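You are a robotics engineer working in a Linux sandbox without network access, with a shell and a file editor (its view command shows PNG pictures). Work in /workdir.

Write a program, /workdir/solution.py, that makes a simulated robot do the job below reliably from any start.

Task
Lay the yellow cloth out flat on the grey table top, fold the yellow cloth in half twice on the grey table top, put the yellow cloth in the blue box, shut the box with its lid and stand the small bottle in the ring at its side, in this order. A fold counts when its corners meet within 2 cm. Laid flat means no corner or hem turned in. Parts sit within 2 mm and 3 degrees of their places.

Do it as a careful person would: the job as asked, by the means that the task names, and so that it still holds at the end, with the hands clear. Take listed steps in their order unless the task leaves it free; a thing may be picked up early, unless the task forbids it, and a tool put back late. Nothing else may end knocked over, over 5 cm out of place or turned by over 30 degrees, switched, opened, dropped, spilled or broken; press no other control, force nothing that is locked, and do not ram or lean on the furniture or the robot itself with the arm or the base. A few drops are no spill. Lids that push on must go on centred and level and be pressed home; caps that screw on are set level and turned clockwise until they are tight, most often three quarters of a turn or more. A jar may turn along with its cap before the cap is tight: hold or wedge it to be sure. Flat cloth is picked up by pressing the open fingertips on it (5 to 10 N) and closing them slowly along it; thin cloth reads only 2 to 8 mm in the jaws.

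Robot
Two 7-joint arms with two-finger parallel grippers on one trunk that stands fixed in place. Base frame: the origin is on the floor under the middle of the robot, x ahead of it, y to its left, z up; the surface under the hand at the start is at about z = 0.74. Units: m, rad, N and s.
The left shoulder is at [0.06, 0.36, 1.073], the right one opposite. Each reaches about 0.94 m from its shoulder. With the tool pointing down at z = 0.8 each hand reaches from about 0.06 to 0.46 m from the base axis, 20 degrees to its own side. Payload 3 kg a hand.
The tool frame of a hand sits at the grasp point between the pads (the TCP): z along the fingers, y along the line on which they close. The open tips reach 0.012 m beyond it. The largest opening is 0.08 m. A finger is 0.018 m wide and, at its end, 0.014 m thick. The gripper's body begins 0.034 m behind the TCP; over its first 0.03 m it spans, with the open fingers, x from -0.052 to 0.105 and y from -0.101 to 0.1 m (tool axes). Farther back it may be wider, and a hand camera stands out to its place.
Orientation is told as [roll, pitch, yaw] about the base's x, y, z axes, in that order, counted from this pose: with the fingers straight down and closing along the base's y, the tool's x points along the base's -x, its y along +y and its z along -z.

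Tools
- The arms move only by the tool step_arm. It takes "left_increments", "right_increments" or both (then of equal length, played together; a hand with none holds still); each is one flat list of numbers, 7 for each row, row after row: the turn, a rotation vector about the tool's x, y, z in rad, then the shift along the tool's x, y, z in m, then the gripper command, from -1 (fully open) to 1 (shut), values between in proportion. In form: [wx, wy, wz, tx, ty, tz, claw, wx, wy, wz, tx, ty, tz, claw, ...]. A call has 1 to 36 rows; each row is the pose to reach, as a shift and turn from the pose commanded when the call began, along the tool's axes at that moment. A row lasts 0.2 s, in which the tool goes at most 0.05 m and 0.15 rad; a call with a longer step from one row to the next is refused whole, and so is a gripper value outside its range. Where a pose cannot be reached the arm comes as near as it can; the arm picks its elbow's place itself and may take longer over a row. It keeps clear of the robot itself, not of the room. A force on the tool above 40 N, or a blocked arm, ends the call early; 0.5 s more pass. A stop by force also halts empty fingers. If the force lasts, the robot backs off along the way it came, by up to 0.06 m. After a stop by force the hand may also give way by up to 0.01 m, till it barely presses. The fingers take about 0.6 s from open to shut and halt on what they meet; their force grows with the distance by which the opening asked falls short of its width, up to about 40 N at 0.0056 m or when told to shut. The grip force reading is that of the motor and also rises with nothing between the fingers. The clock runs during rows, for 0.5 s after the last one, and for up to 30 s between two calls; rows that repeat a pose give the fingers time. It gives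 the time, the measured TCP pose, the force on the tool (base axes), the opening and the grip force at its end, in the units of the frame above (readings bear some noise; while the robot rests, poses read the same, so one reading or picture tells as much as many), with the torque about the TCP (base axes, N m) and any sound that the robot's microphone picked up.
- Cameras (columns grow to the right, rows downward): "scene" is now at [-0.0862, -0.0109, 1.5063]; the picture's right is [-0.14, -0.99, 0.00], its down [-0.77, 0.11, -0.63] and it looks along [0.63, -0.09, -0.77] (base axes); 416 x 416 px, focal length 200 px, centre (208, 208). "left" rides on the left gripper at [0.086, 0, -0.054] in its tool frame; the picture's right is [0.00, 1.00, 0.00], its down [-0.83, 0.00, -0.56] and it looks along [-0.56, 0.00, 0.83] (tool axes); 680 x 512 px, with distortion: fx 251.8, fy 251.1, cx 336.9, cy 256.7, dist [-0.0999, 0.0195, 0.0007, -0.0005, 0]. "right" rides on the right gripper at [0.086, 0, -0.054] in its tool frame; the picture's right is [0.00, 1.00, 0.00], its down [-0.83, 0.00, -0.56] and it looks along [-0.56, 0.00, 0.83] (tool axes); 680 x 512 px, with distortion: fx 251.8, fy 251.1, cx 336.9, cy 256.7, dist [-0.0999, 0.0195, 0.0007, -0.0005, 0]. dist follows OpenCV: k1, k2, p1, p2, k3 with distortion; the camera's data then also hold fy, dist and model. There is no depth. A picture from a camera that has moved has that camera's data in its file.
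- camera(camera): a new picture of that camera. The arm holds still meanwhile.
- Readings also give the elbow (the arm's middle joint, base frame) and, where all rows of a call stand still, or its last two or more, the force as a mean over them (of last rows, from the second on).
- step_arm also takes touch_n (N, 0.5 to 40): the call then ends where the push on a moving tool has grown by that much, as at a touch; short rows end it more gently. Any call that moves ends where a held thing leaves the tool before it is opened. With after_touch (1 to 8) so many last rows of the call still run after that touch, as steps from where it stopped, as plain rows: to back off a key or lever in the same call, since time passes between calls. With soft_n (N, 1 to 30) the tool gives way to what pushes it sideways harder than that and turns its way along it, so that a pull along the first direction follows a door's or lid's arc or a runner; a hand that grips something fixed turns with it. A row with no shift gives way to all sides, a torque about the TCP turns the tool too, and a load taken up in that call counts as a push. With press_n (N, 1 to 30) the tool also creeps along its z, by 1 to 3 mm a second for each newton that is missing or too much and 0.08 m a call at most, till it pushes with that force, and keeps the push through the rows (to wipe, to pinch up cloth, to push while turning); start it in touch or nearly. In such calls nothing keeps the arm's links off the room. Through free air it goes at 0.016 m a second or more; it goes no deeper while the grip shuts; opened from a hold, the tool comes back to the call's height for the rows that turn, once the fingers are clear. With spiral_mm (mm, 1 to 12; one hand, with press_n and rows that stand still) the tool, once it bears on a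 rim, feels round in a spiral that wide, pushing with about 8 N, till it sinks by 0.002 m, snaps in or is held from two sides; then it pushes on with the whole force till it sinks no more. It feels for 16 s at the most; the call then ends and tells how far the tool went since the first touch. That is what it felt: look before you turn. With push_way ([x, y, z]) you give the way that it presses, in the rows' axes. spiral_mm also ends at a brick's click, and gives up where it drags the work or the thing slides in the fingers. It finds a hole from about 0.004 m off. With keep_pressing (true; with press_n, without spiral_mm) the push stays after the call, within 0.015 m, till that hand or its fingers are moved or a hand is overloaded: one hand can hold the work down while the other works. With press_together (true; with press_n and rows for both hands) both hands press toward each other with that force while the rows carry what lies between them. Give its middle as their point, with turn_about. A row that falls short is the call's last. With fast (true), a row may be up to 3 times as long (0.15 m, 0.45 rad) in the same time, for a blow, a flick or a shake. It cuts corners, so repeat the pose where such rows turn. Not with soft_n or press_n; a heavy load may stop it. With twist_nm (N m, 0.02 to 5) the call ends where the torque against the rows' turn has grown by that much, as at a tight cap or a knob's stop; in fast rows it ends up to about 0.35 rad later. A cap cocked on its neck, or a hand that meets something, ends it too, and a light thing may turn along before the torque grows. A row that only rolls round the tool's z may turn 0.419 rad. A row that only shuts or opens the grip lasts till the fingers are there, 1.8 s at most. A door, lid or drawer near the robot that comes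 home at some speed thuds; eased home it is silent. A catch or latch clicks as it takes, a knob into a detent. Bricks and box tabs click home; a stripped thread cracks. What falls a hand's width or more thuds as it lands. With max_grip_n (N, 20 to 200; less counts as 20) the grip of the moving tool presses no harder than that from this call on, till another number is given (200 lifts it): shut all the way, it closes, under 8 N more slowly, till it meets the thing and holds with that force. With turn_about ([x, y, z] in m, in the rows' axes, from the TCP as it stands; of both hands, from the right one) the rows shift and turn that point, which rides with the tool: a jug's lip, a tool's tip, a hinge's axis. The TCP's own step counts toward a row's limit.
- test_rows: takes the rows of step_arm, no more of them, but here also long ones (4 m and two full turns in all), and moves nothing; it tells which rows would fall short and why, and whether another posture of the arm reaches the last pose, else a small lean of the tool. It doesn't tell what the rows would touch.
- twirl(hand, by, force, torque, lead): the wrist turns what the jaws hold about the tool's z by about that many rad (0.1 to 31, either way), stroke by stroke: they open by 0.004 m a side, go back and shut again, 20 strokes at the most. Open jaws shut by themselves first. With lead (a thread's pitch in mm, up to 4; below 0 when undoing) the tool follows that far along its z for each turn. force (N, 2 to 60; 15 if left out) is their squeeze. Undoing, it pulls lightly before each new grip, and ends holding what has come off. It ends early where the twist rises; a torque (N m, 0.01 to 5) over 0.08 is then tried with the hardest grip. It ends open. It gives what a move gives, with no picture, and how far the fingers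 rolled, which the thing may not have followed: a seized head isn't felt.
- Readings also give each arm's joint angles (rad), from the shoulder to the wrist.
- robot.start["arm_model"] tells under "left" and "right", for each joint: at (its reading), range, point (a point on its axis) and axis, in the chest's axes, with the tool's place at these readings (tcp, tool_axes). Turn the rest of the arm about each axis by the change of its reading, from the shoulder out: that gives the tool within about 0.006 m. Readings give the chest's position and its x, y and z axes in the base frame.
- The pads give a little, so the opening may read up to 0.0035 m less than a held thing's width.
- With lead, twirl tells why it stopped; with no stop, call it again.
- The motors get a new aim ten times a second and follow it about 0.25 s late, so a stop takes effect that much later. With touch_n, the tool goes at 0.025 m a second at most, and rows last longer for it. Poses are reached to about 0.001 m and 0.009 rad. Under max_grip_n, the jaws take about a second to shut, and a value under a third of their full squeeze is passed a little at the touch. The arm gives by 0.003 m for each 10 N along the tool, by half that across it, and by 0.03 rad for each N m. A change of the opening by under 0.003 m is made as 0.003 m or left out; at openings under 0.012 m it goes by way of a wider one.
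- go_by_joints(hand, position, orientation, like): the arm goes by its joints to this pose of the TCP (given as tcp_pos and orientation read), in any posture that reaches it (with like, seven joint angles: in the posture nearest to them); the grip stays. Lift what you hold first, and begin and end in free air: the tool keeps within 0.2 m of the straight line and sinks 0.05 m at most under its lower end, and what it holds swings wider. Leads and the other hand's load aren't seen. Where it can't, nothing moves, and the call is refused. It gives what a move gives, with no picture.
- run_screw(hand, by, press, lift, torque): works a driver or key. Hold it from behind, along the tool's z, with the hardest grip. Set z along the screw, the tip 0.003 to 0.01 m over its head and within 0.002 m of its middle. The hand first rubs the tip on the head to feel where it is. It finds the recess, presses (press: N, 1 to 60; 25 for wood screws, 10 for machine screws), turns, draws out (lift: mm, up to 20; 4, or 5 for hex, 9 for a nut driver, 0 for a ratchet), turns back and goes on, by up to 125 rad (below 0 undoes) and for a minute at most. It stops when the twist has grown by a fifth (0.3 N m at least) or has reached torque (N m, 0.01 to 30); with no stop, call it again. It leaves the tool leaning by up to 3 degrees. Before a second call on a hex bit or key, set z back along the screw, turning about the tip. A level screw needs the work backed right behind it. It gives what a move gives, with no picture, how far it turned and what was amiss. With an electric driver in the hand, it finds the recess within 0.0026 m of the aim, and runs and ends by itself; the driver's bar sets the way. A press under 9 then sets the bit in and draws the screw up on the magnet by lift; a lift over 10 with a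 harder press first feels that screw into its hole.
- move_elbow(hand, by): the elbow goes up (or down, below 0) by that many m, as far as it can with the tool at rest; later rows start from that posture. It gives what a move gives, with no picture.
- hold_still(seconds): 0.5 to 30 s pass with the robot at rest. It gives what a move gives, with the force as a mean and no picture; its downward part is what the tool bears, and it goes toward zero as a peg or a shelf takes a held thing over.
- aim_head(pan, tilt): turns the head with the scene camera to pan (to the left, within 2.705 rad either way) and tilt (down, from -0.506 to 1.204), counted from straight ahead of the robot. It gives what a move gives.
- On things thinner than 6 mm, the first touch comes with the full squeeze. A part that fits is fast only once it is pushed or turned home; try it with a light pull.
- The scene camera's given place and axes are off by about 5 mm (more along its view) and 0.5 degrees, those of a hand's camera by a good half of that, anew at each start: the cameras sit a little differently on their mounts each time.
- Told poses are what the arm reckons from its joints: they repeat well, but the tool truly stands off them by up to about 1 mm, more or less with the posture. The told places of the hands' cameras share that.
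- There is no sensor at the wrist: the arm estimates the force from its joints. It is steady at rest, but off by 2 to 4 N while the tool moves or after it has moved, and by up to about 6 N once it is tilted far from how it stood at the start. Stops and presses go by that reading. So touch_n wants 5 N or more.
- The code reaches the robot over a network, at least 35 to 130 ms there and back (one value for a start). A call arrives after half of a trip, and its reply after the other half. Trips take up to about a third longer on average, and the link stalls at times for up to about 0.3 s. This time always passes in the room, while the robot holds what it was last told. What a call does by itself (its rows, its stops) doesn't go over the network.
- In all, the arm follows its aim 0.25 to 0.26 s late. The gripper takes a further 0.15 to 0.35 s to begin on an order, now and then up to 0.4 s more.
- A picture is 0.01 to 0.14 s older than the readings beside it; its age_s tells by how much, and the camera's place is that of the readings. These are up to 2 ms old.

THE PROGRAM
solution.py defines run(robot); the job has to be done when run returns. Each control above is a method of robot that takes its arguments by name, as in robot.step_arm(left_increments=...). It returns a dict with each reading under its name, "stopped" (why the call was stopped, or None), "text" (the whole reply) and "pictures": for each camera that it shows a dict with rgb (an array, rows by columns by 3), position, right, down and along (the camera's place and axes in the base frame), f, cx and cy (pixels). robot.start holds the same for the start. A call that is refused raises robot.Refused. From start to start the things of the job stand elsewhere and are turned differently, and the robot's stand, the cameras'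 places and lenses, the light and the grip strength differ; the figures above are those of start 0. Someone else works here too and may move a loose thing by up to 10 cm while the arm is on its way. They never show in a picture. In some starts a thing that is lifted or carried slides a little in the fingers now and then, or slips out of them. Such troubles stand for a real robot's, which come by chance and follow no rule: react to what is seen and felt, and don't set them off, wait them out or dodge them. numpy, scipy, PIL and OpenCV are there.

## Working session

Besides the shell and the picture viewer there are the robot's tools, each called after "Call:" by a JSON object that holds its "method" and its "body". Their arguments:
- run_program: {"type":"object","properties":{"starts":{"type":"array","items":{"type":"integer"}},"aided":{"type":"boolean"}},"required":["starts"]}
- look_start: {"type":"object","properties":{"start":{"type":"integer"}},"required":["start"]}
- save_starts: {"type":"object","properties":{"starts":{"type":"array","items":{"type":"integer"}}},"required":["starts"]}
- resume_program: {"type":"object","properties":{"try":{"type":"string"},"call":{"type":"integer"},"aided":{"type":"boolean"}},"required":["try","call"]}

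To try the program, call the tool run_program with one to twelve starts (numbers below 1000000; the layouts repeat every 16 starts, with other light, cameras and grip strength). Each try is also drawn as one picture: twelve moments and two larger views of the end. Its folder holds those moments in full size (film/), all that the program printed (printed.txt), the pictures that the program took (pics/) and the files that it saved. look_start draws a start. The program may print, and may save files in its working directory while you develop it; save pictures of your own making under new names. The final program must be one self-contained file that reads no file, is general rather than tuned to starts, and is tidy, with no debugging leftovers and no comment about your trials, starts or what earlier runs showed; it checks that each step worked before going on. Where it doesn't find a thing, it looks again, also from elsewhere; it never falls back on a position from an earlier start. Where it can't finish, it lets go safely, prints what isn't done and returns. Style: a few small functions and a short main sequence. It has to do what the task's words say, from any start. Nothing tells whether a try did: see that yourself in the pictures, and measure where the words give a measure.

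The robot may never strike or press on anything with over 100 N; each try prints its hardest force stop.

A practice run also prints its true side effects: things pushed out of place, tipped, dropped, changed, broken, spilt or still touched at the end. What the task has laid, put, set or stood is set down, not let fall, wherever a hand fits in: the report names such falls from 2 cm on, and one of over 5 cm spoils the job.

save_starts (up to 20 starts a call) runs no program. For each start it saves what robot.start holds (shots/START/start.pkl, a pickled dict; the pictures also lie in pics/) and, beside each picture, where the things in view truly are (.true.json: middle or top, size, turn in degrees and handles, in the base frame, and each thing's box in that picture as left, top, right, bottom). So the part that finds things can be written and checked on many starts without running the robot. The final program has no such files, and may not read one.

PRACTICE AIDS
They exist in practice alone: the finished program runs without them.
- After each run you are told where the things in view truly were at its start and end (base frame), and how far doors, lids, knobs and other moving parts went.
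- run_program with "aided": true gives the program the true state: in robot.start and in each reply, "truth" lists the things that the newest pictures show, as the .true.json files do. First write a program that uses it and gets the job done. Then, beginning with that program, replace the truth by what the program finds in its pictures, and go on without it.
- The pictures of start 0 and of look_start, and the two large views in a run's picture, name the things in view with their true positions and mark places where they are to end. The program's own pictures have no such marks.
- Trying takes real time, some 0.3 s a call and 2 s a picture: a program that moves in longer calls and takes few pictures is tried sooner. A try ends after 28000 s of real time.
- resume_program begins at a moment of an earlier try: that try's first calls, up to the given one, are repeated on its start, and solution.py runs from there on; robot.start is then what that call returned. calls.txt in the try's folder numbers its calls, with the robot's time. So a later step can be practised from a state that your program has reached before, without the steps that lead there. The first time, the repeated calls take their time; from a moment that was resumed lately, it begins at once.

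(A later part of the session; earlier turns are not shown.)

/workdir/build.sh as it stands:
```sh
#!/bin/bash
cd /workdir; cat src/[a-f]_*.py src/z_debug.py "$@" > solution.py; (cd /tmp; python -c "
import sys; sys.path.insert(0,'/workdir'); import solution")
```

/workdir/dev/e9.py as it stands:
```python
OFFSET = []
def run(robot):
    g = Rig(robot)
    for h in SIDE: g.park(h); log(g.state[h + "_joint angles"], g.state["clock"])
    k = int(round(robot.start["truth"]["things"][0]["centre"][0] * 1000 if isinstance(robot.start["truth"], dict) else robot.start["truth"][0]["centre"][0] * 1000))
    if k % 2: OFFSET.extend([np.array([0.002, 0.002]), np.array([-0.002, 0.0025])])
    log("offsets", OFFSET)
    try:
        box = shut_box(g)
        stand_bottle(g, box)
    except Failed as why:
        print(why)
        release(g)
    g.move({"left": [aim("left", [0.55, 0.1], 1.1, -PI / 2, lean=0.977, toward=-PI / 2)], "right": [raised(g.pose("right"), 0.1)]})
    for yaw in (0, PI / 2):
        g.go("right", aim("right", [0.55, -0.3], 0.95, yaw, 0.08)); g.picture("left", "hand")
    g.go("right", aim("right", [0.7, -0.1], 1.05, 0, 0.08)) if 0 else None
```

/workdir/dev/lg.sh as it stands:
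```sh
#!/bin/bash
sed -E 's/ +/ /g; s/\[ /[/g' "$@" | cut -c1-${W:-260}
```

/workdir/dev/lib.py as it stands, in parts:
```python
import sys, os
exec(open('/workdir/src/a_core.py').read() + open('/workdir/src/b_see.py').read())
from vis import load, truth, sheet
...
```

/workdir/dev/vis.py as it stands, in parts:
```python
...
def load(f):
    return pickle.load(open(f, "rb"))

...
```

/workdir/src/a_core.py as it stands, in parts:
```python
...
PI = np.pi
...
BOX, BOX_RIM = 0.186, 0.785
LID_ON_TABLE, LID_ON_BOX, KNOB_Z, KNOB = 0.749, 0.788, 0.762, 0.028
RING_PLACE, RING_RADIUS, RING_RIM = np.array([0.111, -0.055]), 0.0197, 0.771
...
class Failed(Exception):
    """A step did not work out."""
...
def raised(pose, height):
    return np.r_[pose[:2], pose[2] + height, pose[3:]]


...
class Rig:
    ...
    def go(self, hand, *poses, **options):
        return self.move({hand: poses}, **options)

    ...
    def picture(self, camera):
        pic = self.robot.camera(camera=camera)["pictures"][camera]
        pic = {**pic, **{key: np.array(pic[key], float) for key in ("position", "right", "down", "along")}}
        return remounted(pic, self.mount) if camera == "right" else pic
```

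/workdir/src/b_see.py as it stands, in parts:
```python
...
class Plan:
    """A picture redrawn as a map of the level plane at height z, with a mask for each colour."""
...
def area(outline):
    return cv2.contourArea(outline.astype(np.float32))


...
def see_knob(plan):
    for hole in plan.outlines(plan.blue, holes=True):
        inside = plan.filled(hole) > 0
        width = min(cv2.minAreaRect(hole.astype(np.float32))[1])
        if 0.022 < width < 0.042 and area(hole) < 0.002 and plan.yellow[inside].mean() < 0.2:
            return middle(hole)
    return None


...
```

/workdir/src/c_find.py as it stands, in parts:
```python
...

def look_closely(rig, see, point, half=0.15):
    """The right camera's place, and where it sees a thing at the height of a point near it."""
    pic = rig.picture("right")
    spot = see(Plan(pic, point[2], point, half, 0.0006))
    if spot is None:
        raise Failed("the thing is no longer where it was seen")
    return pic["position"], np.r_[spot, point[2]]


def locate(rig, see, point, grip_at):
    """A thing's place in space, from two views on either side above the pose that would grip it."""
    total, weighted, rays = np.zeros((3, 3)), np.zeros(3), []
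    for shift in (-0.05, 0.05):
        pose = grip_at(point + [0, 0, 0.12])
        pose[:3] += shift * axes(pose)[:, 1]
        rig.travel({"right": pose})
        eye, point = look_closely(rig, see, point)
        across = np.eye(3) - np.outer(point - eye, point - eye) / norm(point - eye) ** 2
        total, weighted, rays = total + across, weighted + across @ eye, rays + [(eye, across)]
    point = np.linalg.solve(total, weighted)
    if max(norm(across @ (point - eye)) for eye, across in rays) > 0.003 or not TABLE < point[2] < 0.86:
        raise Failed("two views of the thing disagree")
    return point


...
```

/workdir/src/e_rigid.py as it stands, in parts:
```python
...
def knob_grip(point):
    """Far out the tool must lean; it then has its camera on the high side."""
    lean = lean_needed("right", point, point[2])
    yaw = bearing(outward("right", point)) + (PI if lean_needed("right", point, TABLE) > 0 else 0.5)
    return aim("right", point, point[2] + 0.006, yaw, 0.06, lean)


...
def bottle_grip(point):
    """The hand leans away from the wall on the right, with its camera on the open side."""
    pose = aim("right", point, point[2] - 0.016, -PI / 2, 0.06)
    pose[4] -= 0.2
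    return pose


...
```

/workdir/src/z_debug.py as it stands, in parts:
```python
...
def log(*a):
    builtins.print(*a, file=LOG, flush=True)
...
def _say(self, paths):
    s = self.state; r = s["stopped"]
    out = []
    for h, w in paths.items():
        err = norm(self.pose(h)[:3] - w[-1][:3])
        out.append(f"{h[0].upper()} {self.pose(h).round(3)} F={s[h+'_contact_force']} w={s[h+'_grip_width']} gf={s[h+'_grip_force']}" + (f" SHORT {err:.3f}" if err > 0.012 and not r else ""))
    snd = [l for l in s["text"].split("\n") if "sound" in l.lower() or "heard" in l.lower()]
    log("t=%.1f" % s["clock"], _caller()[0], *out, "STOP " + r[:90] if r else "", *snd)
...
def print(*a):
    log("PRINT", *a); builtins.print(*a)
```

```bash
cd /workdir && python - <<'EOF'
import re
p='src/c_find.py'; s=open(p).read()
old=s[s.index('def look_closely'):s.index('def locate')]
new='''def look_closely(rig, see, point, half=0.15):
    """The right camera's place, and where it sees a thing on the plane that faces it through a point."""
    pic = rig.picture("right")
    turn = Rotation.align_vectors([[0, 0, 1]], [pic["position"] - point])[0]
    above = {**pic, **{key: turn.apply(pic[key]) for key in ("right", "down", "along")},
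             "position": point + turn.apply(pic["position"] - point)}
    spot = see(Plan(above, point[2], point, half, 0.0006))
    if spot is None:
        raise Failed("the thing is no longer where it was seen")
    return pic["position"], point + turn.inv().apply(np.r_[spot - point[:2], 0])


'''
s=s.replace(old,new).replace("TABLE < point[2] < 0.86","TABLE < point[2] < 0.88")
open(p,'w').write(s)
p='src/a_core.py'; s=open(p).read()
s=s.replace("0.749, 0.788, 0.762, 0.028","0.749, 0.788, 0.767, 0.028")
open(p,'w').write(s)
p='src/b_see.py'; s=open(p).read()
s=s.replace("0.022 < width < 0.042 and area(hole) < 0.002","0.022 < width < 0.046 and area(hole) < 0.0024")
open(p,'w').write(s)
p='src/e_rigid.py'; s=open(p).read()
s=s.replace("point[2] + 0.006, yaw","point[2] + 0.001, yaw").replace("point[2] - 0.016, -PI","point[2] - 0.015, -PI")
open(p,'w').write(s)
EOF
./build.sh dev/e9.py; ls runs/005_start5 runs/005_start0 runs/004_start14 runs/003_start5 | grep -E "pkl|:" | tr '\n' ' '
```

```text
runs/003_start5: s001_right_cloth.pkl s002_right_pinched.pkl s003_right_pinched.pkl s004_left_hang.pkl s005_left_hang.pkl s006_left_hang.pkl s007_left_hang.pkl s008_left_hang.pkl s009_scene_hang.pkl s010_right_hang.pkl runs/004_start14: s001_left_lay0.0.pkl s002_left_lay0.8.pkl s003_left_lay1.6.pkl s004_left_lay2.4.pkl s005_left_lay3.1.pkl s006_left_lay-0.8.pkl s007_left_lay-1.6.pkl runs/005_start0: s001_right_heap.pkl s002_left_low.pkl s003_left_low.pkl s004_left_low.pkl s005_left_low.pkl s006_left_face.pkl s007_left_pre.pkl s008_left_in.pkl s009_left_grabbed.pkl s010_scene_level.pkl s011_right_side.pkl s012_right_side.pkl s013_right_side.pkl s014_right_side.pkl s015_right_side.pkl s016_right_side.pkl s017_right_side.pkl s018_right_face.pkl s019_right_pre.pkl s020_right_in.pkl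 s021_right_grabbed.pkl s022_scene_spread.pkl s023_left_spread.pkl s024_right_spread.pkl s025_scene_far.pkl s026_scene_laid.pkl s027_scene_flat.pkl s028_left_flat.pkl s029_right_flat.pkl runs/005_start5: s001_right_heap.pkl s002_left_low.pkl s003_left_low.pkl s004_left_low.pkl s005_left_low.pkl s006_left_face.pkl s007_left_pre.pkl s008_left_in.pkl s009_left_grabbed.pkl s010_scene_level.pkl s011_right_side.pkl s012_right_side.pkl s013_right_side.pkl s014_right_side.pkl s015_right_side.pkl s016_right_side.pkl s017_right_side.pkl s018_right_face.pkl s019_right_pre.pkl s020_right_in.pkl s021_right_grabbed.pkl s022_scene_spread.pkl s023_left_spread.pkl s024_right_spread.pkl s025_scene_far.pkl s026_scene_laid.pkl s027_scene_flat.pkl s028_left_flat.pkl s029_right_flat.pkl 
```

Call:
{"method": "run_program", "body": {"starts": [1,2,3,4,8,11], "aided": true}}

```text
start 1: the program ran to its end; ended at 96 s after 61 calls; force stops 0; side effects: none; picture: runs/011_start1/film.png
truly, at the start (base frame, m): yellow cloth middle [0.488, -0.363, 0.758], its own corners [[0.465, -0.372, 0.743], [0.411, -0.449, 0.762], [0.557, -0.471, 0.744], [0.579, -0.287, 0.743]], 39% lying open; grey table top top [0.597, -0.153, 0.74], turned 90.0 degrees; cloth box top [0.382, -0.667, 0.744], turned -94.0 degrees; blue box middle [0.381, -0.685, 0.762], turned -94.0 degrees; blue lid middle [0.738, -0.51, 0.757], turned 63.0 degrees; small bottle middle [0.55, -0.825, 0.787], turned -90.0 degrees; folded orange t-shirt middle [0.449, -0.115, 0.771], turned -89.0 degrees; folded orange t-shirt middle [0.452, -0.11, 0.75], turned -91.0 degrees
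truly, at the end (base frame, m): yellow cloth middle [0.488, -0.363, 0.758], its own corners [[0.465, -0.372, 0.743], [0.411, -0.449, 0.762], [0.557, -0.471, 0.744], [0.579, -0.287, 0.743]], 39% lying open; grey table top top [0.597, -0.153, 0.74], turned 90.0 degrees; blue box middle [0.381, -0.685, 0.762], turned -94.0 degrees; blue lid middle [0.383, -0.667, 0.796], turned -4.0 degrees; small bottle middle [0.321, -0.774, 0.791], turned -90.0 degrees; folded orange t-shirt middle [0.449, -0.115, 0.771], turned -89.0 degrees; folded orange t-shirt middle [0.452, -0.11, 0.75], turned -91.0 degrees; orange t-shirt middle [0.474, 0.284, 0.766], its own corners (two of the hem, then the upper outer ends) [[0.492, 0.277, 0.741], [0.458, 0.335, 0.741], [0.436, 0.371, 0.745], [0.54, 0.211, 0.741]], the middle of its top edge [0.474, 0.399, 0.741], 24% lying open

start 2: the program ran to its end; ended at 47 s after 27 calls; force stops 0; side effects: none; picture: runs/011_start2/film.png
truly, at the start (base frame, m): yellow cloth middle [0.575, -0.395, 0.758], its own corners [[0.554, -0.398, 0.743], [0.521, -0.511, 0.746], [0.656, -0.467, 0.744], [0.679, -0.354, 0.743]], 37% lying open; grey table top top [0.647, -0.153, 0.74], turned 90.0 degrees; cloth box top [0.423, -0.613, 0.744], turned -88.0 degrees; blue box middle [0.423, -0.631, 0.762], turned -88.0 degrees; blue lid middle [0.817, -0.675, 0.757], turned 21.0 degrees; small bottle middle [0.567, -0.757, 0.787], turned 131.0 degrees; folded orange t-shirt middle [0.499, -0.115, 0.771], turned -89.0 degrees; folded orange t-shirt middle [0.502, -0.11, 0.75], turned -91.0 degrees; orange t-shirt middle [0.524, 0.284, 0.766], its own corners (two of the hem, then the upper outer ends) [[0.542, 0.277,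 0.741], [0.508, 0.335, 0.741], [0.486, 0.371, 0.745], [0.59, 0.211, 0.741]], the middle of its top edge [0.524, 0.399, 0.741], 24% lying open
truly, at the end (base frame, m): yellow cloth middle [0.575, -0.395, 0.758], its own corners [[0.554, -0.398, 0.743], [0.521, -0.511, 0.746], [0.656, -0.467, 0.744], [0.679, -0.354, 0.743]], 37% lying open; grey table top top [0.647, -0.153, 0.74], turned 90.0 degrees; cloth box top [0.423, -0.613, 0.744], turned -88.0 degrees; blue box middle [0.423, -0.631, 0.762], turned -88.0 degrees; blue lid middle [0.751, -0.676, 0.757], turned 22.0 degrees; small bottle middle [0.567, -0.757, 0.787], turned 131.0 degrees; folded orange t-shirt middle [0.499, -0.115, 0.771], turned -89.0 degrees; folded orange t-shirt middle [0.502, -0.11, 0.75], turned -91.0 degrees; orange t-shirt middle [0.524, 0.284, 0.766], its own corners (two of the hem, then the upper outer ends) [[0.542, 0.277, 0.741], [0.508, 0.335, 0.741], [0.486, 0.371, 0.745], [0.59, 0.211, 0.741]], the middle of its top edge [0.524, 0.399, 0.741], 24% lying open
the thing has moved

start 3: the program ran to its end; ended at 99 s after 61 calls; force stops 0; side effects: none; picture: runs/011_start3/film.png
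truly, at the start (base frame, m): yellow cloth middle [0.538, -0.363, 0.758], its own corners [[0.515, -0.372, 0.743], [0.461, -0.449, 0.762], [0.607, -0.471, 0.744], [0.629, -0.287, 0.743]], 39% lying open; grey table top top [0.647, -0.153, 0.74], turned 90.0 degrees; cloth box top [0.438, -0.69, 0.744], turned 82.0 degrees; blue box middle [0.44, -0.671, 0.762], turned 82.0 degrees; blue lid middle [0.754, -0.641, 0.757], turned -69.0 degrees; small bottle middle [0.646, -0.792, 0.787], turned -4.0 degrees; folded orange t-shirt middle [0.499, -0.115, 0.771], turned -89.0 degrees; folded orange t-shirt middle [0.502, -0.11, 0.75], turned -91.0 degrees; filament spool middle [-0.17, -0.723, 0.881], turned -112.0 degrees
truly, at the end (base frame, m): yellow cloth middle [0.538, -0.363, 0.758], its own corners [[0.515, -0.372, 0.743], [0.461, -0.449, 0.762], [0.607, -0.471, 0.744], [0.629, -0.287, 0.743]], 39% lying open; grey table top top [0.647, -0.153, 0.74], turned 90.0 degrees; blue box middle [0.441, -0.672, 0.762], turned 82.0 degrees; blue lid middle [0.438, -0.69, 0.796], turned -98.0 degrees; small bottle middle [0.509, -0.588, 0.791], turned -5.0 degrees; folded orange t-shirt middle [0.499, -0.115, 0.771], turned -89.0 degrees; folded orange t-shirt middle [0.502, -0.11, 0.75], turned -91.0 degrees; orange t-shirt middle [0.524, 0.284, 0.766], its own corners (two of the hem, then the upper outer ends) [[0.542, 0.277, 0.741], [0.508, 0.335, 0.741], [0.486, 0.371, 0.745], [0.59, 0.211, 0.741]], the middle of its top edge [0.524, 0.399, 0.741], 24% lying open

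start 4: the program ran to its end; ended at 99 s after 67 calls; force stops 0; side effects: none; picture: runs/011_start4/film.png
truly, at the start (base frame, m): yellow cloth middle [0.488, -0.363, 0.758], its own corners [[0.465, -0.372, 0.743], [0.411, -0.449, 0.762], [0.557, -0.471, 0.744], [0.579, -0.287, 0.743]], 39% lying open; grey table top top [0.597, -0.153, 0.74], turned 90.0 degrees; cloth box top [0.375, -0.588, 0.744], turned -82.0 degrees; blue box middle [0.377, -0.606, 0.762], turned -82.0 degrees; blue lid middle [0.612, -0.602, 0.757], turned 88.0 degrees; small bottle middle [0.464, -0.783, 0.787], turned -41.0 degrees; folded orange t-shirt middle [0.449, -0.115, 0.771], turned -89.0 degrees; folded orange t-shirt middle [0.452, -0.11, 0.75], turned -91.0 degrees; orange t-shirt middle [0.474, 0.284, 0.766], its own corners (two of the hem, then the upper outer ends) [[0.492, 0.277, 0.741], [0.458, 0.335, 0.741], [0.436, 0.371, 0.745], [0.54, 0.211, 0.741]], the middle of its top edge [0.474, 0.399, 0.741], 24% lying open
truly, at the end (base frame, m): yellow cloth middle [0.488, -0.363, 0.758], its own corners [[0.465, -0.372, 0.743], [0.411, -0.449, 0.762], [0.557, -0.471, 0.744], [0.579, -0.287, 0.743]], 39% lying open; grey table top top [0.597, -0.153, 0.74], turned 90.0 degrees; blue box middle [0.377, -0.606, 0.762], turned -82.0 degrees; blue lid middle [0.374, -0.588, 0.796], turned 98.0 degrees; small bottle middle [0.337, -0.705, 0.791], turned -41.0 degrees; folded orange t-shirt middle [0.449, -0.115, 0.771], turned -89.0 degrees; folded orange t-shirt middle [0.452, -0.11, 0.75], turned -91.0 degrees; orange t-shirt middle [0.474, 0.284, 0.766], its own corners (two of the hem, then the upper outer ends) [[0.492, 0.277, 0.741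], [0.458, 0.335, 0.741], [0.436, 0.371, 0.745], [0.54, 0.211, 0.741]], the middle of its top edge [0.474, 0.399, 0.741], 24% lying open

start 8: the program crashed; ended at 93 s after 55 calls; force stops 0; side effects: none; picture: runs/011_start8/film.png
truly, at the start (base frame, m): yellow cloth middle [0.511, -0.365, 0.758], its own corners [[0.486, -0.365, 0.743], [0.488, -0.493, 0.746], [0.536, -0.462, 0.763], [0.599, -0.304, 0.743]], 37% lying open; grey table top top [0.647, -0.153, 0.74], turned 90.0 degrees; cloth box top [0.462, -0.658, 0.744], turned 132.0 degrees; blue box middle [0.45, -0.644, 0.762], turned 132.0 degrees; blue lid middle [0.833, -0.705, 0.757], turned -79.0 degrees; small bottle middle [0.651, -0.712, 0.787], turned -26.0 degrees; folded orange t-shirt middle [0.499, -0.115, 0.771], turned -89.0 degrees; folded orange t-shirt middle [0.502, -0.11, 0.75], turned -91.0 degrees; orange t-shirt middle [0.524, 0.284, 0.766], its own corners (two of the hem, then the upper outer ends) [[0.542, 0.277, 0.741], [0.508, 0.335, 0.741], [0.486, 0.371, 0.745], [0.59, 0.211, 0.741]], the middle of its top edge [0.524, 0.399, 0.741], 24% lying open
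truly, at the end (base frame, m): yellow cloth middle [0.511, -0.365, 0.758], its own corners [[0.486, -0.365, 0.743], [0.488, -0.493, 0.746], [0.536, -0.462, 0.763], [0.599, -0.304, 0.743]], 37% lying open; grey table top top [0.647, -0.153, 0.74], turned 90.0 degrees; blue box middle [0.45, -0.641, 0.762], turned 131.0 degrees; blue lid middle [0.463, -0.654, 0.796], turned 131.0 degrees; small bottle middle [0.429, -0.535, 0.791], turned -30.0 degrees; orange t-shirt middle [0.524, 0.284, 0.766], its own corners (two of the hem, then the upper outer ends) [[0.542, 0.277, 0.741], [0.508, 0.335, 0.741], [0.486, 0.371, 0.745], [0.59, 0.211, 0.741]], the middle of its top edge [0.524, 0.399, 0.741], 24% lying open
stopped in row 3 (right hand): the arm was blocked
Traceback (most recent call last):
  File "solution.py", line 572, in run
    stand_bottle(g, box)
    ~~~~~~~~~~~~^^^^^^^^
  File "solution.py", line 509, in stand_bottle
    log("cap", locate(rig, see_cap, np.r_[ring, CAP_Z], bottle_grip), rig.thing("small bottle"))
               ~~~~~~^^^^^^^^^^^^^^^^^^^^^^^^^^^^^^^^^^^^^^^^^^^^^^^
  File "solution.py", line 369, in locate
    rig.travel({"right": pose})
    ~~~~~~~~~~^^^^^^^^^^^^^^^^^
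  File "solution.py", line 151, in travel
    self.move({h: [high(self.pose(h)), high(pose), pose] for h, pose in goals.items()}, step=0.048)
    ~~~~~~~~~^^^^^^^^^^^^^^^^^^^^^^^^^^^^^^^^^^^^^^^^^^^^^^^^^^^^^^^^^^^^^^^^^^^^^^^^^^^^^^^^^^^^^^
  File "solution.py", line 138, in move
    return self.play({h: path + [at[h]] * (hold if path else 1) for h, path in paths.items()}, **options)
           ~~~~~~~~~^^^^^^^^^^^^^^^^^^^^^^^^^^^^^^^^^^^^^^^^^^^^^^^^^^^^^^^^^^^^^^^^^^^^^^^^^^^^^^^^^^^^^
  File "solution.py", line 536, in _play
    return _play0(self, paths, **kw)
  File "solution.py", line 123, in play
    raise Failed(stopped.split(";")[0])
<run_path>.Failed: stopped in row 3 (right hand): the arm was blocked

During handling of the above exception, another exception occurred:

Traceback (most recent call last):
  File "solution.py", line 575, in run
    release(g)
    ~~~~~~~^^^
  File "solution.py", line 420, in release
    rig.go("right", raised(rig.pose("right"), 0.07), step=0.025)
    ~~~~~~^^^^^^^^^^^^^^^^^^^^^^^^^^^^^^^^^^^^^^^^^^^^^^^^^^^^^^
  File "solution.py", line 141, in go
    return self.move({hand: poses}, **options)
           ~~~~~~~~~^^^^^^^^^^^^^^^^^^^^^^^^^^
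  File "solution.py", line 138, in move
    return self.play({h: path + [at[h]] * (hold if path else 1) for h, path in paths.items()}, **options)
           ~~~~~~~~~^^^^^^^^^^^^^^^^^^^^^^^^^^^^^^^^^^^^^^^^^^^^^^^^^^^^^^^^^^^^^^^^^^^^^^^^^^^^^^^^^^^^^
  File "solution.py", line 536, in _play
    return _play0(self, paths, **kw)
  File "solution.py", line 123, in play
    raise Failed(stopped.split(";")[0])
<run_path>.Failed: stopped in row 2 (right hand): the arm was blocked

start 11: the program ran to its end; ended at 95 s after 61 calls; force stops 0; side effects: none; picture: runs/011_start11/film.png
truly, at the start (base frame, m): yellow cloth middle [0.515, -0.414, 0.756], its own corners [[0.49, -0.421, 0.742], [0.518, -0.537, 0.744], [0.591, -0.512, 0.743], [0.595, -0.34, 0.743]], 42% lying open; grey table top top [0.597, -0.153, 0.74], turned 90.0 degrees; cloth box top [0.373, -0.67, 0.744], turned -90.0 degrees; blue box middle [0.373, -0.689, 0.762], turned -90.0 degrees; blue lid middle [0.637, -0.72, 0.757], turned -139.0 degrees; small bottle middle [0.359, -0.841, 0.787], turned -95.0 degrees; folded orange t-shirt middle [0.449, -0.115, 0.771], turned -89.0 degrees; folded orange t-shirt middle [0.452, -0.11, 0.75], turned -91.0 degrees; orange t-shirt middle [0.474, 0.284, 0.766], its own corners (two of the hem, then the upper outer ends) [[0.492, 0.277, 0.741], [0.458, 0.335, 0.741], [0.436, 0.371, 0.745], [0.54, 0.211, 0.741]], the middle of its top edge [0.474, 0.399, 0.741], 24% lying open
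truly, at the end (base frame, m): yellow cloth middle [0.515, -0.414, 0.756], its own corners [[0.49, -0.421, 0.742], [0.518, -0.537, 0.744], [0.591, -0.512, 0.743], [0.595, -0.34, 0.743]], 42% lying open; grey table top top [0.597, -0.153, 0.74], turned 90.0 degrees; blue box middle [0.373, -0.685, 0.762], turned -91.0 degrees; blue lid middle [0.375, -0.666, 0.796], turned 179.0 degrees; small bottle middle [0.316, -0.777, 0.791], turned -95.0 degrees; folded orange t-shirt middle [0.449, -0.115, 0.771], turned -89.0 degrees; folded orange t-shirt middle [0.452, -0.11, 0.75], turned -91.0 degrees; orange t-shirt middle [0.474, 0.284, 0.766], its own corners (two of the hem, then the upper outer ends) [[0.492, 0.277, 0.741], [0.458, 0.335, 0.741], [0.436, 0.371, 0.745], [0.54, 0.211, 0.741]], the middle of its top edge [0.474, 0.399, 0.741], 24% lying open
```

```bash
cd /workdir && for s in 1 3 4 8 11; do echo == $s; grep -E "^(high|ring|cap|offsets)" runs/011_start$s/log.txt | cut -c1-150; done; grep -v shot runs/011_start8/log.txt | dev/lg.sh | tail -22; python - <<'EOF'
import pickle,glob
for f in sorted(glob.glob('/workdir/runs/011_start8/s0[12]*.pkl')):
    d=pickle.load(open(f,'rb')); print(f[-40:], d['state']['right_joint angles'], d['state']['right_elbow'])
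EOF
tail -5 runs/011_start8/calls.txt
```

```text
== 1
offsets []
high -6.528197852717632e-05
high -6.528197852717632e-05
ring [ 0.32   -0.7745]
cap [ 0.5489 -0.8258  0.8175] {'name': 'small bottle', 'centre': [0.55, -0.825, 0.787], 'size': [0.03, 0.03, 0.094], 'yaw': -90.0, 'tilt': 0, 'foot_to
high 0.0
high 0.0
cap [ 0.3194 -0.7749  0.8216] {'name': 'small bottle', 'centre': [0.321, -0.774, 0.791], 'size': [0.03, 0.03, 0.094], 'yaw': -90.0, 'tilt': 0, 'foot_t
== 3
offsets []
high 0.0006730724415439093
high 0.0006730724415439093
ring [ 0.5094 -0.5885]
cap [ 0.647  -0.7936  0.8183] {'name': 'small bottle', 'centre': [0.646, -0.792, 0.787], 'size': [0.03, 0.03, 0.094], 'yaw': -4.0, 'tilt': 0, 'foot_to
high -9.999999999998899e-05
high -9.999999999998899e-05
cap [ 0.5088 -0.5889  0.8223] {'name': 'small bottle', 'centre': [0.509, -0.588, 0.791], 'size': [0.03, 0.03, 0.094], 'yaw': -5.0, 'tilt': 0, 'foot_to
== 4
offsets []
high -0.0005543703354269347
high -0.0005543703354269347
ring [ 0.3369 -0.7065]
cap [ 0.464  -0.7847  0.8174] {'name': 'small bottle', 'centre': [0.464, -0.783, 0.787], 'size': [0.03, 0.03, 0.094], 'yaw': -41.0, 'tilt': 0, 'foot_t
high 0.00019999999999997797
high 0.00019999999999997797
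cap [ 0.3371 -0.7063  0.822 ] {'name': 'small bottle', 'centre': [0.337, -0.705, 0.791], 'size': [0.03, 0.03, 0.094], 'yaw': -41.0, 'tilt': 0, 'foot_t
== 8
offsets [array([0.002, 0.002]), array([-0.002 ,  0.0025])]
high 0.0004090725038137233
high 0.0004090725038137233
ring [ 0.4321 -0.538 ]
cap [ 0.6524 -0.7125  0.8183] {'name': 'small bottle', 'centre': [0.651, -0.712, 0.787], 'size': [0.03, 0.03, 0.094], 'yaw': -26.0, 'tilt': 0, 'foot_t
high -0.00019999999999997797
high -0.00019999999999997797
== 11
offsets [array([0.002, 0.002]), array([-0.002 ,  0.0025])]
high 0.0010876760383419226
high 0.0010876760383419226
ring [ 0.3181 -0.7806]
cap [ 0.358  -0.8427  0.8178] {'name': 'small bottle', 'centre': [0.359, -0.841, 0.787], 'size': [0.03, 0.03, 0.094], 'yaw': -95.0, 'tilt': 0, 'foot_t
high -9.999999999998899e-05
high -9.999999999998899e-05
cap [ 0.315  -0.7786  0.8228] {'name': 'small bottle', 'centre': [0.316, -0.777, 0.791], 'size': [0.03, 0.03, 0.094], 'yaw': -95.0, 'tilt': 0, 'foot_t
t=57.5 measure_box R [0.463 -0.659 0.928 0.161 -0. 0.002] F=[-2.2, -2.3, 1.5] w=0.0798 gf=0.1 
t=60.6 measure_box R [0.463 -0.658 0.978 -1.241 -0.001 -0.003] F=[-2.5, -1.4, 0.8] w=0.0798 gf=0.1 
box [0.4638 -0.6563 0.788 0.7227 0. 0. ] [0.0015 0.0007 0.0003 0.0031 -0.0028 -0.0056] 0.7233870967741935
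ring [0.4321 -0.538 ]
t=63.9 search R [0.57 -0.55 1.12 0.008 0.005 0.251] F=[-2.5, -2.6, 1.0] w=0.0798 gf=0.1 
t=67.2 locate R [0.601 -0.716 0.924 -1.576 -0.202 -0.001] F=[-2.4, -0.6, 2.9] w=0.0612 gf=0.1 
t=68.5 locate R [0.703 -0.712 0.922 -1.568 -0.201 0.006] F=[-1.4, -2.0, 1.1] w=0.0612 gf=0.0 
cap [0.6524 -0.7125 0.8183] {'name': 'small bottle', 'centre': [0.651, -0.712, 0.787], 'size': [0.03, 0.03, 0.094], 'yaw': -26.0, 'tilt': 0, 'foot_top_z': [0.74, 0.834]}
t=70.7 pick_up R [0.653 -0.712 0.854 -1.573 -0.203 -0.004] F=[-1.5, -0.2, 1.0] w=0.0612 gf=0.1 
t=73.8 pick_up R [0.653 -0.712 0.804 -1.574 -0.197 0.003] F=[-2.1, -2.0, 0.5] w=0.0612 gf=0.0 
t=76.9 pick_up R [0.652 -0.712 0.804 -1.573 -0.197 0.002] F=[-2.1, -2.1, 0.6] w=0.0288 gf=42.6 
t=80.5 stand_bottle R [0.429 -0.536 0.847 -1.573 -0.197 0. ] F=[-2.4, 1.3, 0.5] w=0.0285 gf=42.6 
t=81.3 lower R [0.43 -0.535 0.844 -1.575 -0.197 0.001] F=[-1.7, 0.2, 0.3] w=0.0285 gf=41.8 
t=86.0 lower R [0.431 -0.535 0.808 -1.572 -0.197 0. ] F=[-1.1, -0.6, 1.1] w=0.0285 gf=42.2 STOP stopped in row 20 (right hand): the force on the tool changed by as much as was asked; the
high -0.00019999999999997797
high -0.00019999999999997797
t=88.0 release R [0.43 -0.535 0.808 -1.572 -0.197 0. ] F=[-1.7, 0.5, 1.0] w=0.0545 gf=0.0 
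t=89.2 release R [0.43 -0.535 0.877 -1.572 -0.199 0.007] F=[-0.8, -2.0, 1.0] w=0.0545 gf=0.0 
t=90.7 locate R [0.386 -0.537 0.922 -1.57 -0.202 -0.012] F=[-0.9, 0.0, 0.7] w=0.0596 gf=0.2 STOP stopped in row 3 (right hand): the arm was blocked; the commanded pose is now the measured
PRINT stopped in row 3 (right hand): the arm was blocked
t=92.3 release R [0.386 -0.537 0.922 -1.57 -0.2 -0.012] F=[-0.8, 0.2, 0.7] w=0.0566 gf=0.0 
t=93.2 release R [0.385 -0.536 0.925 -1.568 -0.202 -0.011] F=[-1.6, -1.1, 1.3] w=0.0566 gf=0.1 STOP stopped in row 2 (right hand): the arm was blocked; the commanded pose is now the measured
art8/s010_right_seat_lid-lid_in_hand.pkl [-0.518, 1.314, 0.19, 0.85, -0.26, 0.634, -3.044] [0.351, -0.5079, 1.075]
art8/s011_right_seat_lid-lid_in_hand.pkl [-0.093, 0.449, -0.48, 2.189, -0.028, 0.836, -0.654] [0.258, -0.417, 1.3259]
/s012_right_stand_bottle-measure_box.pkl [-0.202, -0.012, -0.433, 2.34, -0.009, 0.813, -2.196] [0.123, -0.408, 1.3898]
/s013_right_stand_bottle-measure_box.pkl [-0.185, 0.091, -0.45, 2.377, 0.059, 0.684, -0.841] [0.1539, -0.4138, 1.3811]
/s014_right_stand_bottle-measure_box.pkl [-0.159, -0.017, -0.476, 2.347, -0.009, 0.805, 0.609] [0.1209, -0.4081, 1.39]
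tart8/s015_right_stand_bottle-search.pkl [-0.028, 0.115, -0.318, 1.768, -0.045, 1.503, -0.347] [0.173, -0.3889, 1.3782]
tart8/s016_right_locate-look_closely.pkl [-0.038, 0.489, -0.552, 1.916, 0.115, 0.698, 0.969] [0.2688, -0.4111, 1.319]
tart8/s017_right_locate-look_closely.pkl [-0.094, 0.745, -0.478, 1.48, 0.171, 0.899, 1.021] [0.323, -0.423, 1.2551]
art8/s018_right_pick_up-look_closely.pkl [-0.094, 0.721, -0.466, 1.728, 0.195, 0.663, 0.984] [0.3191, -0.422, 1.262]
art8/s019_right_pick_up-look_closely.pkl [-0.122, 0.815, -0.429, 1.703, 0.225, 0.602, 0.977] [0.335, -0.4292, 1.2351]
51 88.0 s step_arm
52 89.2 s step_arm
53 90.7 s step_arm
54 92.3 s step_arm
55 93.2 s step_arm
```

View /workdir/runs/011_start8/film.png

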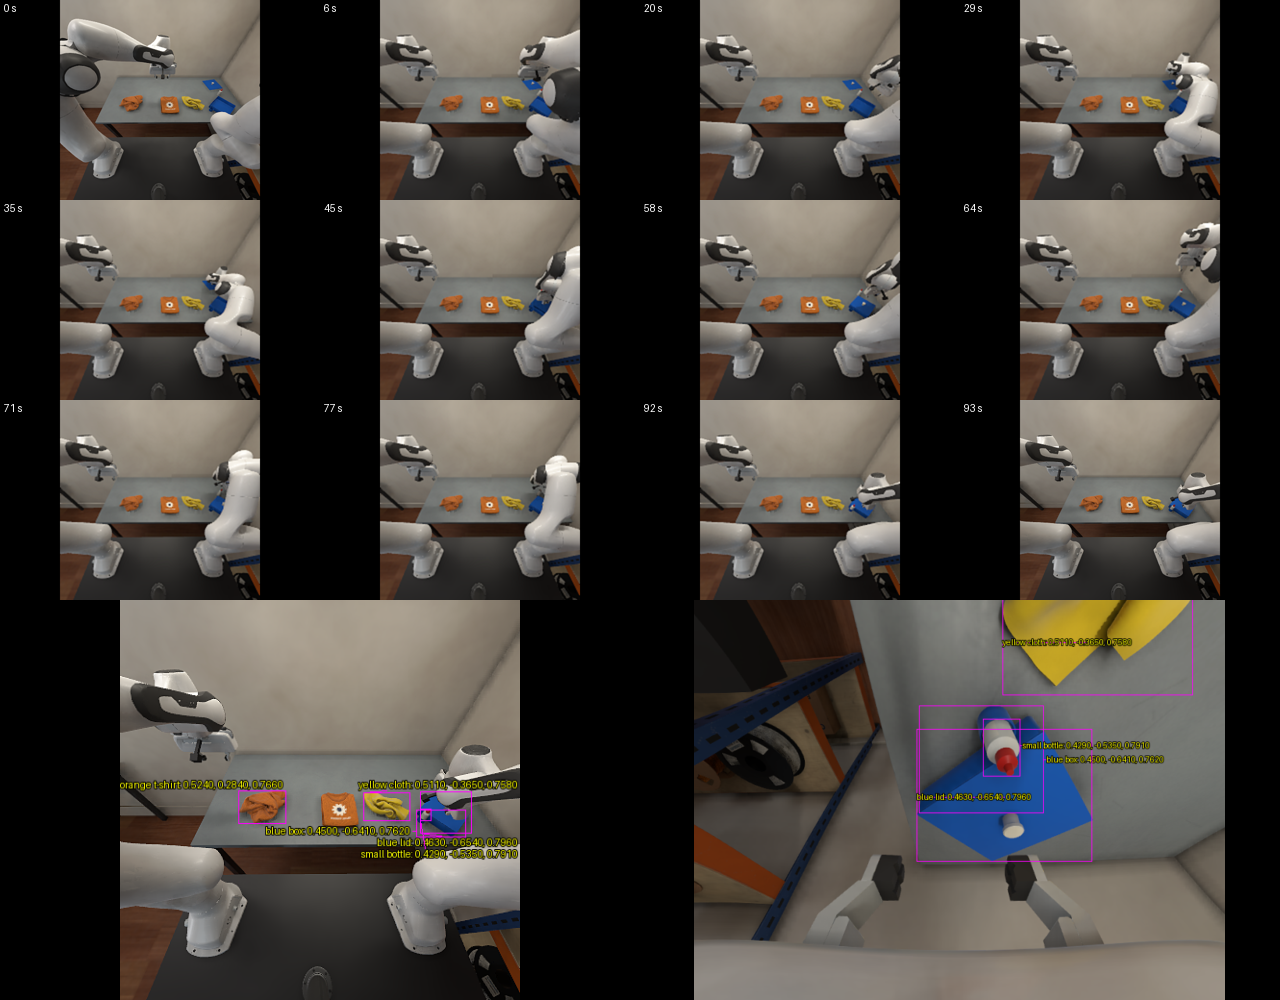

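```bash
cd /workdir/dev && cat kin.py && python - <<'EOF'
import pickle
d=pickle.load(open('/workdir/shots/0/start.pkl','rb'))
for h in ('right','left'):
    m=d['arm_model'][h]
    js=m['joints'] if 'joints' in m else m
    print(h,[ (j['range']) for j in js] if isinstance(js,list) else js)
EOF
```

```text
import numpy as np, pickle
from scipy.spatial.transform import Rotation as Rot
from scipy.optimize import least_squares
M=pickle.load(open('/workdir/shots/0/start.pkl','rb'))['arm_model']
R_DOWN = np.diag([-1.0, 1.0, -1.0])
def ori(roll=0.0, pitch=0.0, yaw=0.0):
    return Rot.from_euler("xyz", [roll, pitch, yaw]).as_matrix() @ R_DOWN
def fk(h,q,all=False):
    m=M[h]; R=np.eye(3); t=np.zeros(3); pts=[]
    for i in range(7):
        a=np.array(m['axis'][i]); p=np.array(m['point'][i]); pts.append(R@p+t+[0,0,1.073])
        Ri=Rot.from_rotvec(a/np.linalg.norm(a)*(q[i]-m['at'][i])).as_matrix()
        t=t+R@(p-Ri@p); R=R@Ri
    out=R@np.array(m['tcp'])+t+[0,0,1.073], R@np.array(m['tool_axes']).T
    return (*out,np.array(pts)) if all else out
def ik(h,p,R,q0=None):
    m=M[h]; lo,hi=np.array(m['range']).T
    q0=np.array(m['at'] if q0 is None else q0)
    def f(q):
        pp,RR=fk(h,q)
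        return np.r_[(pp-p)*10,Rot.from_matrix(RR@R.T).as_rotvec(),0.004*(q-(lo+hi)/2)/(hi-lo)*[1,1,3,1,2,1,1]]
    r=least_squares(f,np.clip(q0,lo+.03,hi-.03),bounds=(lo+.02,hi-.02))
    pp,RR=fk(h,r.x)
    return r.x.round(2),round(np.linalg.norm(pp-p),4),round(Rot.from_matrix(RR@R.T).magnitude(),3)
if __name__=='__main__':
    for h,s in (('left',1),('right',-1)):
      for name,p,R in [('hold',[.52,0,1.27],ori(0,0,0)),('hold',[.52,0,1.27],ori(0,0,-s*1.57)),('hold',[.52,0,1.27],ori(0,0,s*1.57)),('hold',[.52,0,1.27],ori(0,0,2.6)),('hold',[.52,0,1.27],ori(0,0,-2.6)),
        ('view',[.52,s*.25,1.05],ori(0,-.977,-s*1.57)),('grab',[.52,s*.08,1.02],ori(0,-1.4,-s*1.57)),('grab',[.52,s*.2,1.02],ori(0,-1.4,-s*1.57)),('low',[.52,0,.93],ori(0,-1.4,-s*1.57)),('low',[.52,s*.15,.93],ori(0,-1.4,-s*1.57)),
        ('layfar',[.89,s*.12,1.0],Rot.from_euler('y',-.5).as_matrix()@ori(0,0,-s*1.57)),('laynear',[.63,s*.12,.76],ori(0,0,-s*1.57)),('fold',[.78,s*.12,.76],ori(0,0,-s*1.57)),('fold2',[.70,-s*.10,.76],ori(0,0,0))]:
        q,e,a=ik(h,np.array(p),R); print(h,name,p,q,e,a,'elbow',fk(h,q,1)[2][3].round(2),'wrist',fk(h,q,1)[2][5].round(2))
right {'at': [-0.46181, -0.5709, -0.00489, 2.62916, -0.00297, 1.08333, -0.46304], 'range': [[-2.86234, 2.86234], [-1.72788, 1.72788], [-2.86234, 2.86234], [0.10472, 3.03687], [-2.86234, 2.86234], [-0.57596, 3.12414], [-3.64774, 2.07694]], 'point': [[0.06, -0.36, 0.0], [0.06, -0.36, 0.0], [-0.0929, -0.2839, 0.2659], [-0.0309, -0.3152, 0.3105], [0.3068, -0.4848, 0.2035], [0.3068, -0.4848, 0.2035], [0.3855, -0.5242, 0.0965]], 'axis': [[0.0, 0.0, 1.0], [0.4456, 0.8952, 0.0], [-0.4838, 0.2408, 0.8414], [0.4493, 0.8934, 0.0027], [0.7899, -0.3959, -0.4683], [0.4481, 0.894, 0.0], [0.0001, 0.0, -1.0]], 'slides': [False, False, False, False, False, False, False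], 'tcp': [0.3855, -0.5242, -0.0035], 'tool_axes': [[-1.0, 0.0016, -0.0001], [0.0016, 1.0, 0.0], [0.0001, 0.0, -1.0]]}
left {'at': [0.77667, 0.16284, -0.0007, 1.96175, 0.00035, 1.017, 0.77475], 'range': [[-2.86234, 2.86234], [-1.72788, 1.72788], [-2.86234, 2.86234], [0.10472, 3.03687], [-2.86234, 2.86234], [-0.57596, 3.12414], [-3.64774, 2.07694]], 'point': [[0.06, 0.36, 0.0], [0.06, 0.36, 0.0], [0.0966, 0.3241, 0.3118], [0.1547, 0.2671, 0.2984], [0.4187, 0.0079, 0.1666], [0.4187, 0.0079, 0.1666], [0.4815, -0.0537, 0.0596]], 'axis': [[0.0, 0.0, -1.0], [0.7009, 0.7132, 0.0], [-0.1157, 0.1137, -0.9868], [0.7005, 0.7137, 0.0001], [-0.607, 0.5957, 0.526], [0.7003, 0.7138, -0.0002], [0.0003, 0.0, 1.0]], 'slides': [False, False, False, False, False, False, False], 'tcp': [0.4815, -0.0537, -0.0404], 'tool_axes': [[-1.0, 0.001, 0.0003], [0.001, 1.0, 0.0], [-0.0003, 0.0, -1.0]]}
```

```bash
cd /workdir && python - <<'EOF'
p='src/z_debug.py'; s=open(p).read()
s=s.replace("""gf={s[h+'_grip_force']}" + (""","""gf={s[h+'_grip_force']:.0f} E={np.round(s[h+'_elbow'],2)} q={np.round(s[h+'_joint angles'],1)}" + (""")
open(p,'w').write(s)
EOF
cat > dev/e10.py <<'EOF'
def run(robot):
    g = Rig(robot)
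    log(g.state["right_elbow"], g.state["right_joint angles"])
    p = np.array([0.653, -0.712, 0.889, -1.573, -0.197, 0]); q = np.array([0.43, -0.535, 0.885, -1.573, -0.197, 0])
    for t in np.linspace(0, 1, 7):
        g.go("right", p + (q - p) * t)
    g.go("right", raised(q, -0.04)); g.go("right", raised(q, -0.07)); g.go("right", q)
    for lean in (-0.1, 0, 0.1):
        q[4] = lean; g.go("right", q)
    r = robot.move_elbow(hand="right", by=0.3); log(r["right_elbow"], r["right_joint angles"], r["text"][:300])
EOF
./build.sh dev/e10.py; sed -n 44,52p runs/011_start8/calls.txt
```

```text
44 70.9 s camera
45 73.8 s step_arm
46 73.9 s camera
47 76.9 s step_arm
48 80.5 s step_arm
49 81.3 s step_arm
50 86.0 s step_arm
51 88.0 s step_arm
52 89.2 s step_arm
```

Call:
{"method": "resume_program", "body": {"try": "011_start8", "call": 47}}

```text
start 8: the program ran to its end; ended at 91 s after 14 calls; force stops 0; side effects: cloth bottle is still touched; picture: runs/012_start8/film.png
truly, at the start (base frame, m): yellow cloth middle [0.511, -0.365, 0.758], its own corners [[0.486, -0.365, 0.743], [0.488, -0.493, 0.746], [0.536, -0.462, 0.763], [0.599, -0.304, 0.743]], 37% lying open; grey table top top [0.647, -0.153, 0.74], turned 90.0 degrees; cloth box top [0.462, -0.658, 0.744], turned 132.0 degrees; blue box middle [0.45, -0.644, 0.762], turned 132.0 degrees; blue lid middle [0.833, -0.705, 0.757], turned -79.0 degrees; small bottle middle [0.651, -0.712, 0.787], turned -26.0 degrees; folded orange t-shirt middle [0.499, -0.115, 0.771], turned -89.0 degrees; folded orange t-shirt middle [0.502, -0.11, 0.75], turned -91.0 degrees; orange t-shirt middle [0.524, 0.284, 0.766], its own corners (two of the hem, then the upper outer ends) [[0.542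, 0.277, 0.741], [0.508, 0.335, 0.741], [0.486, 0.371, 0.745], [0.59, 0.211, 0.741]], the middle of its top edge [0.524, 0.399, 0.741], 24% lying open
truly, at the end (base frame, m): yellow cloth middle [0.511, -0.365, 0.758], its own corners [[0.486, -0.365, 0.743], [0.488, -0.493, 0.746], [0.536, -0.462, 0.763], [0.599, -0.304, 0.743]], 37% lying open; grey table top top [0.647, -0.153, 0.74], turned 90.0 degrees; blue box middle [0.45, -0.642, 0.762], turned 131.0 degrees; blue lid middle [0.463, -0.655, 0.796], turned 132.0 degrees; small bottle middle [0.429, -0.53, 0.869], turned -29.0 degrees; orange t-shirt middle [0.524, 0.284, 0.766], its own corners (two of the hem, then the upper outer ends) [[0.542, 0.277, 0.741], [0.508, 0.335, 0.741], [0.486, 0.371, 0.745], [0.59, 0.211, 0.741]], the middle of its top edge [0.524, 0.399, 0.741], 24% lying open; folded orange t-shirt middle [0.499, -0.115, 0.771], turned -89.0 degrees
```

```bash
cd /workdir && cat runs/012_start8/log.txt | dev/lg.sh
```

```text
[0.3351, -0.429, 1.2351] [-0.122, 0.815, -0.429, 1.703, 0.225, 0.602, 0.977]
t=78.1 run R [0.652 -0.712 0.888 -1.573 -0.197 -0.002] F=[-2.0, -1.0, 1.5] w=0.0288 gf=43 E=[0.31 -0.42 1.28] q=[-0.1 0.7 -0.5 1.7 0.2 0.7 1. ] 
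t=79.1 run R [0.616 -0.683 0.887 -1.573 -0.197 0. ] F=[-2.5, -2.8, -1.6] w=0.0288 gf=42 E=[0.28 -0.4 1.31] q=[-0. 0.5 -0.5 1.9 0.1 0.6 1. ] 
t=80.2 run R [0.579 -0.652 0.888 -1.573 -0.197 -0.002] F=[-0.2, -1.8, -2.1] w=0.0288 gf=42 E=[0.26 -0.39 1.33] q=[0.1 0.4 -0.6 2.1 0.1 0.6 1.1] 
t=81.2 run R [0.541 -0.624 0.887 -1.573 -0.199 -0.002] F=[-0.7, -1.9, 0.4] w=0.0288 gf=42 E=[0.23 -0.38 1.35] q=[0.2 0.3 -0.6 2.3 0. 0.5 1.1] 
t=82.2 run R [0.505 -0.594 0.887 -1.571 -0.197 -0.002] F=[-2.4, -0.6, -1.0] w=0.0285 gf=42 E=[0.19 -0.38 1.37] q=[0.2 0.2 -0.7 2.5 -0.1 0.5 1.2] 
t=83.3 run R [0.467 -0.564 0.885 -1.573 -0.195 0.002] F=[-0.8, -1.1, 0.2] w=0.0285 gf=42 E=[0.16 -0.39 1.38] q=[0.3 0.1 -0.8 2.6 -0.3 0.4 1.4] 
t=84.3 run R [0.43 -0.536 0.886 -1.574 -0.197 0.001] F=[-1.7, -0.3, -0.4] w=0.0285 gf=42 E=[0.11 -0.4 1.39] q=[0.3 -0.1 -0.8 2.7 -0.6 0.4 1.6] 
t=85.3 run R [0.43 -0.535 0.845 -1.574 -0.197 0.001] F=[-1.8, -0.9, 1.0] w=0.0285 gf=42 E=[0.17 -0.38 1.38] q=[0.3 0.1 -0.7 2.7 -0.4 0.3 1.5] 
t=86.3 run R [0.43 -0.535 0.815 -1.574 -0.197 0.003] F=[-1.7, -1.5, -1.7] w=0.0285 gf=42 E=[0.2 -0.38 1.37] q=[0.3 0.2 -0.7 2.7 -0.3 0.2 1.5] 
t=87.4 run R [0.43 -0.534 0.886 -1.572 -0.199 -0.002] F=[-1.4, -2.1, -0.9] w=0.0285 gf=42 E=[0.11 -0.4 1.39] q=[0.4 -0.1 -0.8 2.7 -0.6 0.4 1.6] 
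t=88.2 run R [0.43 -0.535 0.884 -1.571 -0.098 -0.002] F=[-0.5, -1.4, -0.5] w=0.0285 gf=42 E=[0.11 -0.41 1.39] q=[0.4 -0.1 -0.9 2.7 -0.3 0.5 1.4] 
t=89.0 run R [0.43 -0.536 0.885 -1.578 0.002 0.005] F=[-0.9, -1.9, 0.0] w=0.0285 gf=42 E=[0.11 -0.41 1.39] q=[0.4 -0.1 -0.9 2.7 -0.1 0.5 1.2] 
t=89.8 run R [0.43 -0.534 0.885 -1.571 0.097 -0.003] F=[0.0, -2.0, 0.8] w=0.0285 gf=43 E=[0.12 -0.41 1.39] q=[0.5 -0.1 -0.9 2.7 0.1 0.5 1. ] 
[0.117, -0.4062, 1.3911] [0.464, -0.058, -0.934, 2.672, 0.08, 0.545, 1.031] clock: 90.7
left_tcp_pos: [0.5, 0.4, 1.0803]
left_orientation: [0.002, 0.0, 0.0]
left_contact_force: [1.4, -1.3, 0.4]
left_ft_torque: [0.04, 0.2, -0.06]
left_grip_width: 0.08
left_grip_force: 0.1
left_joint angles: [-0.115, -0.325, 0.023, 2.395, 0.007, 1.072, -0.096]
left_elbow: [0.0382, 0.3552, 1.3
```

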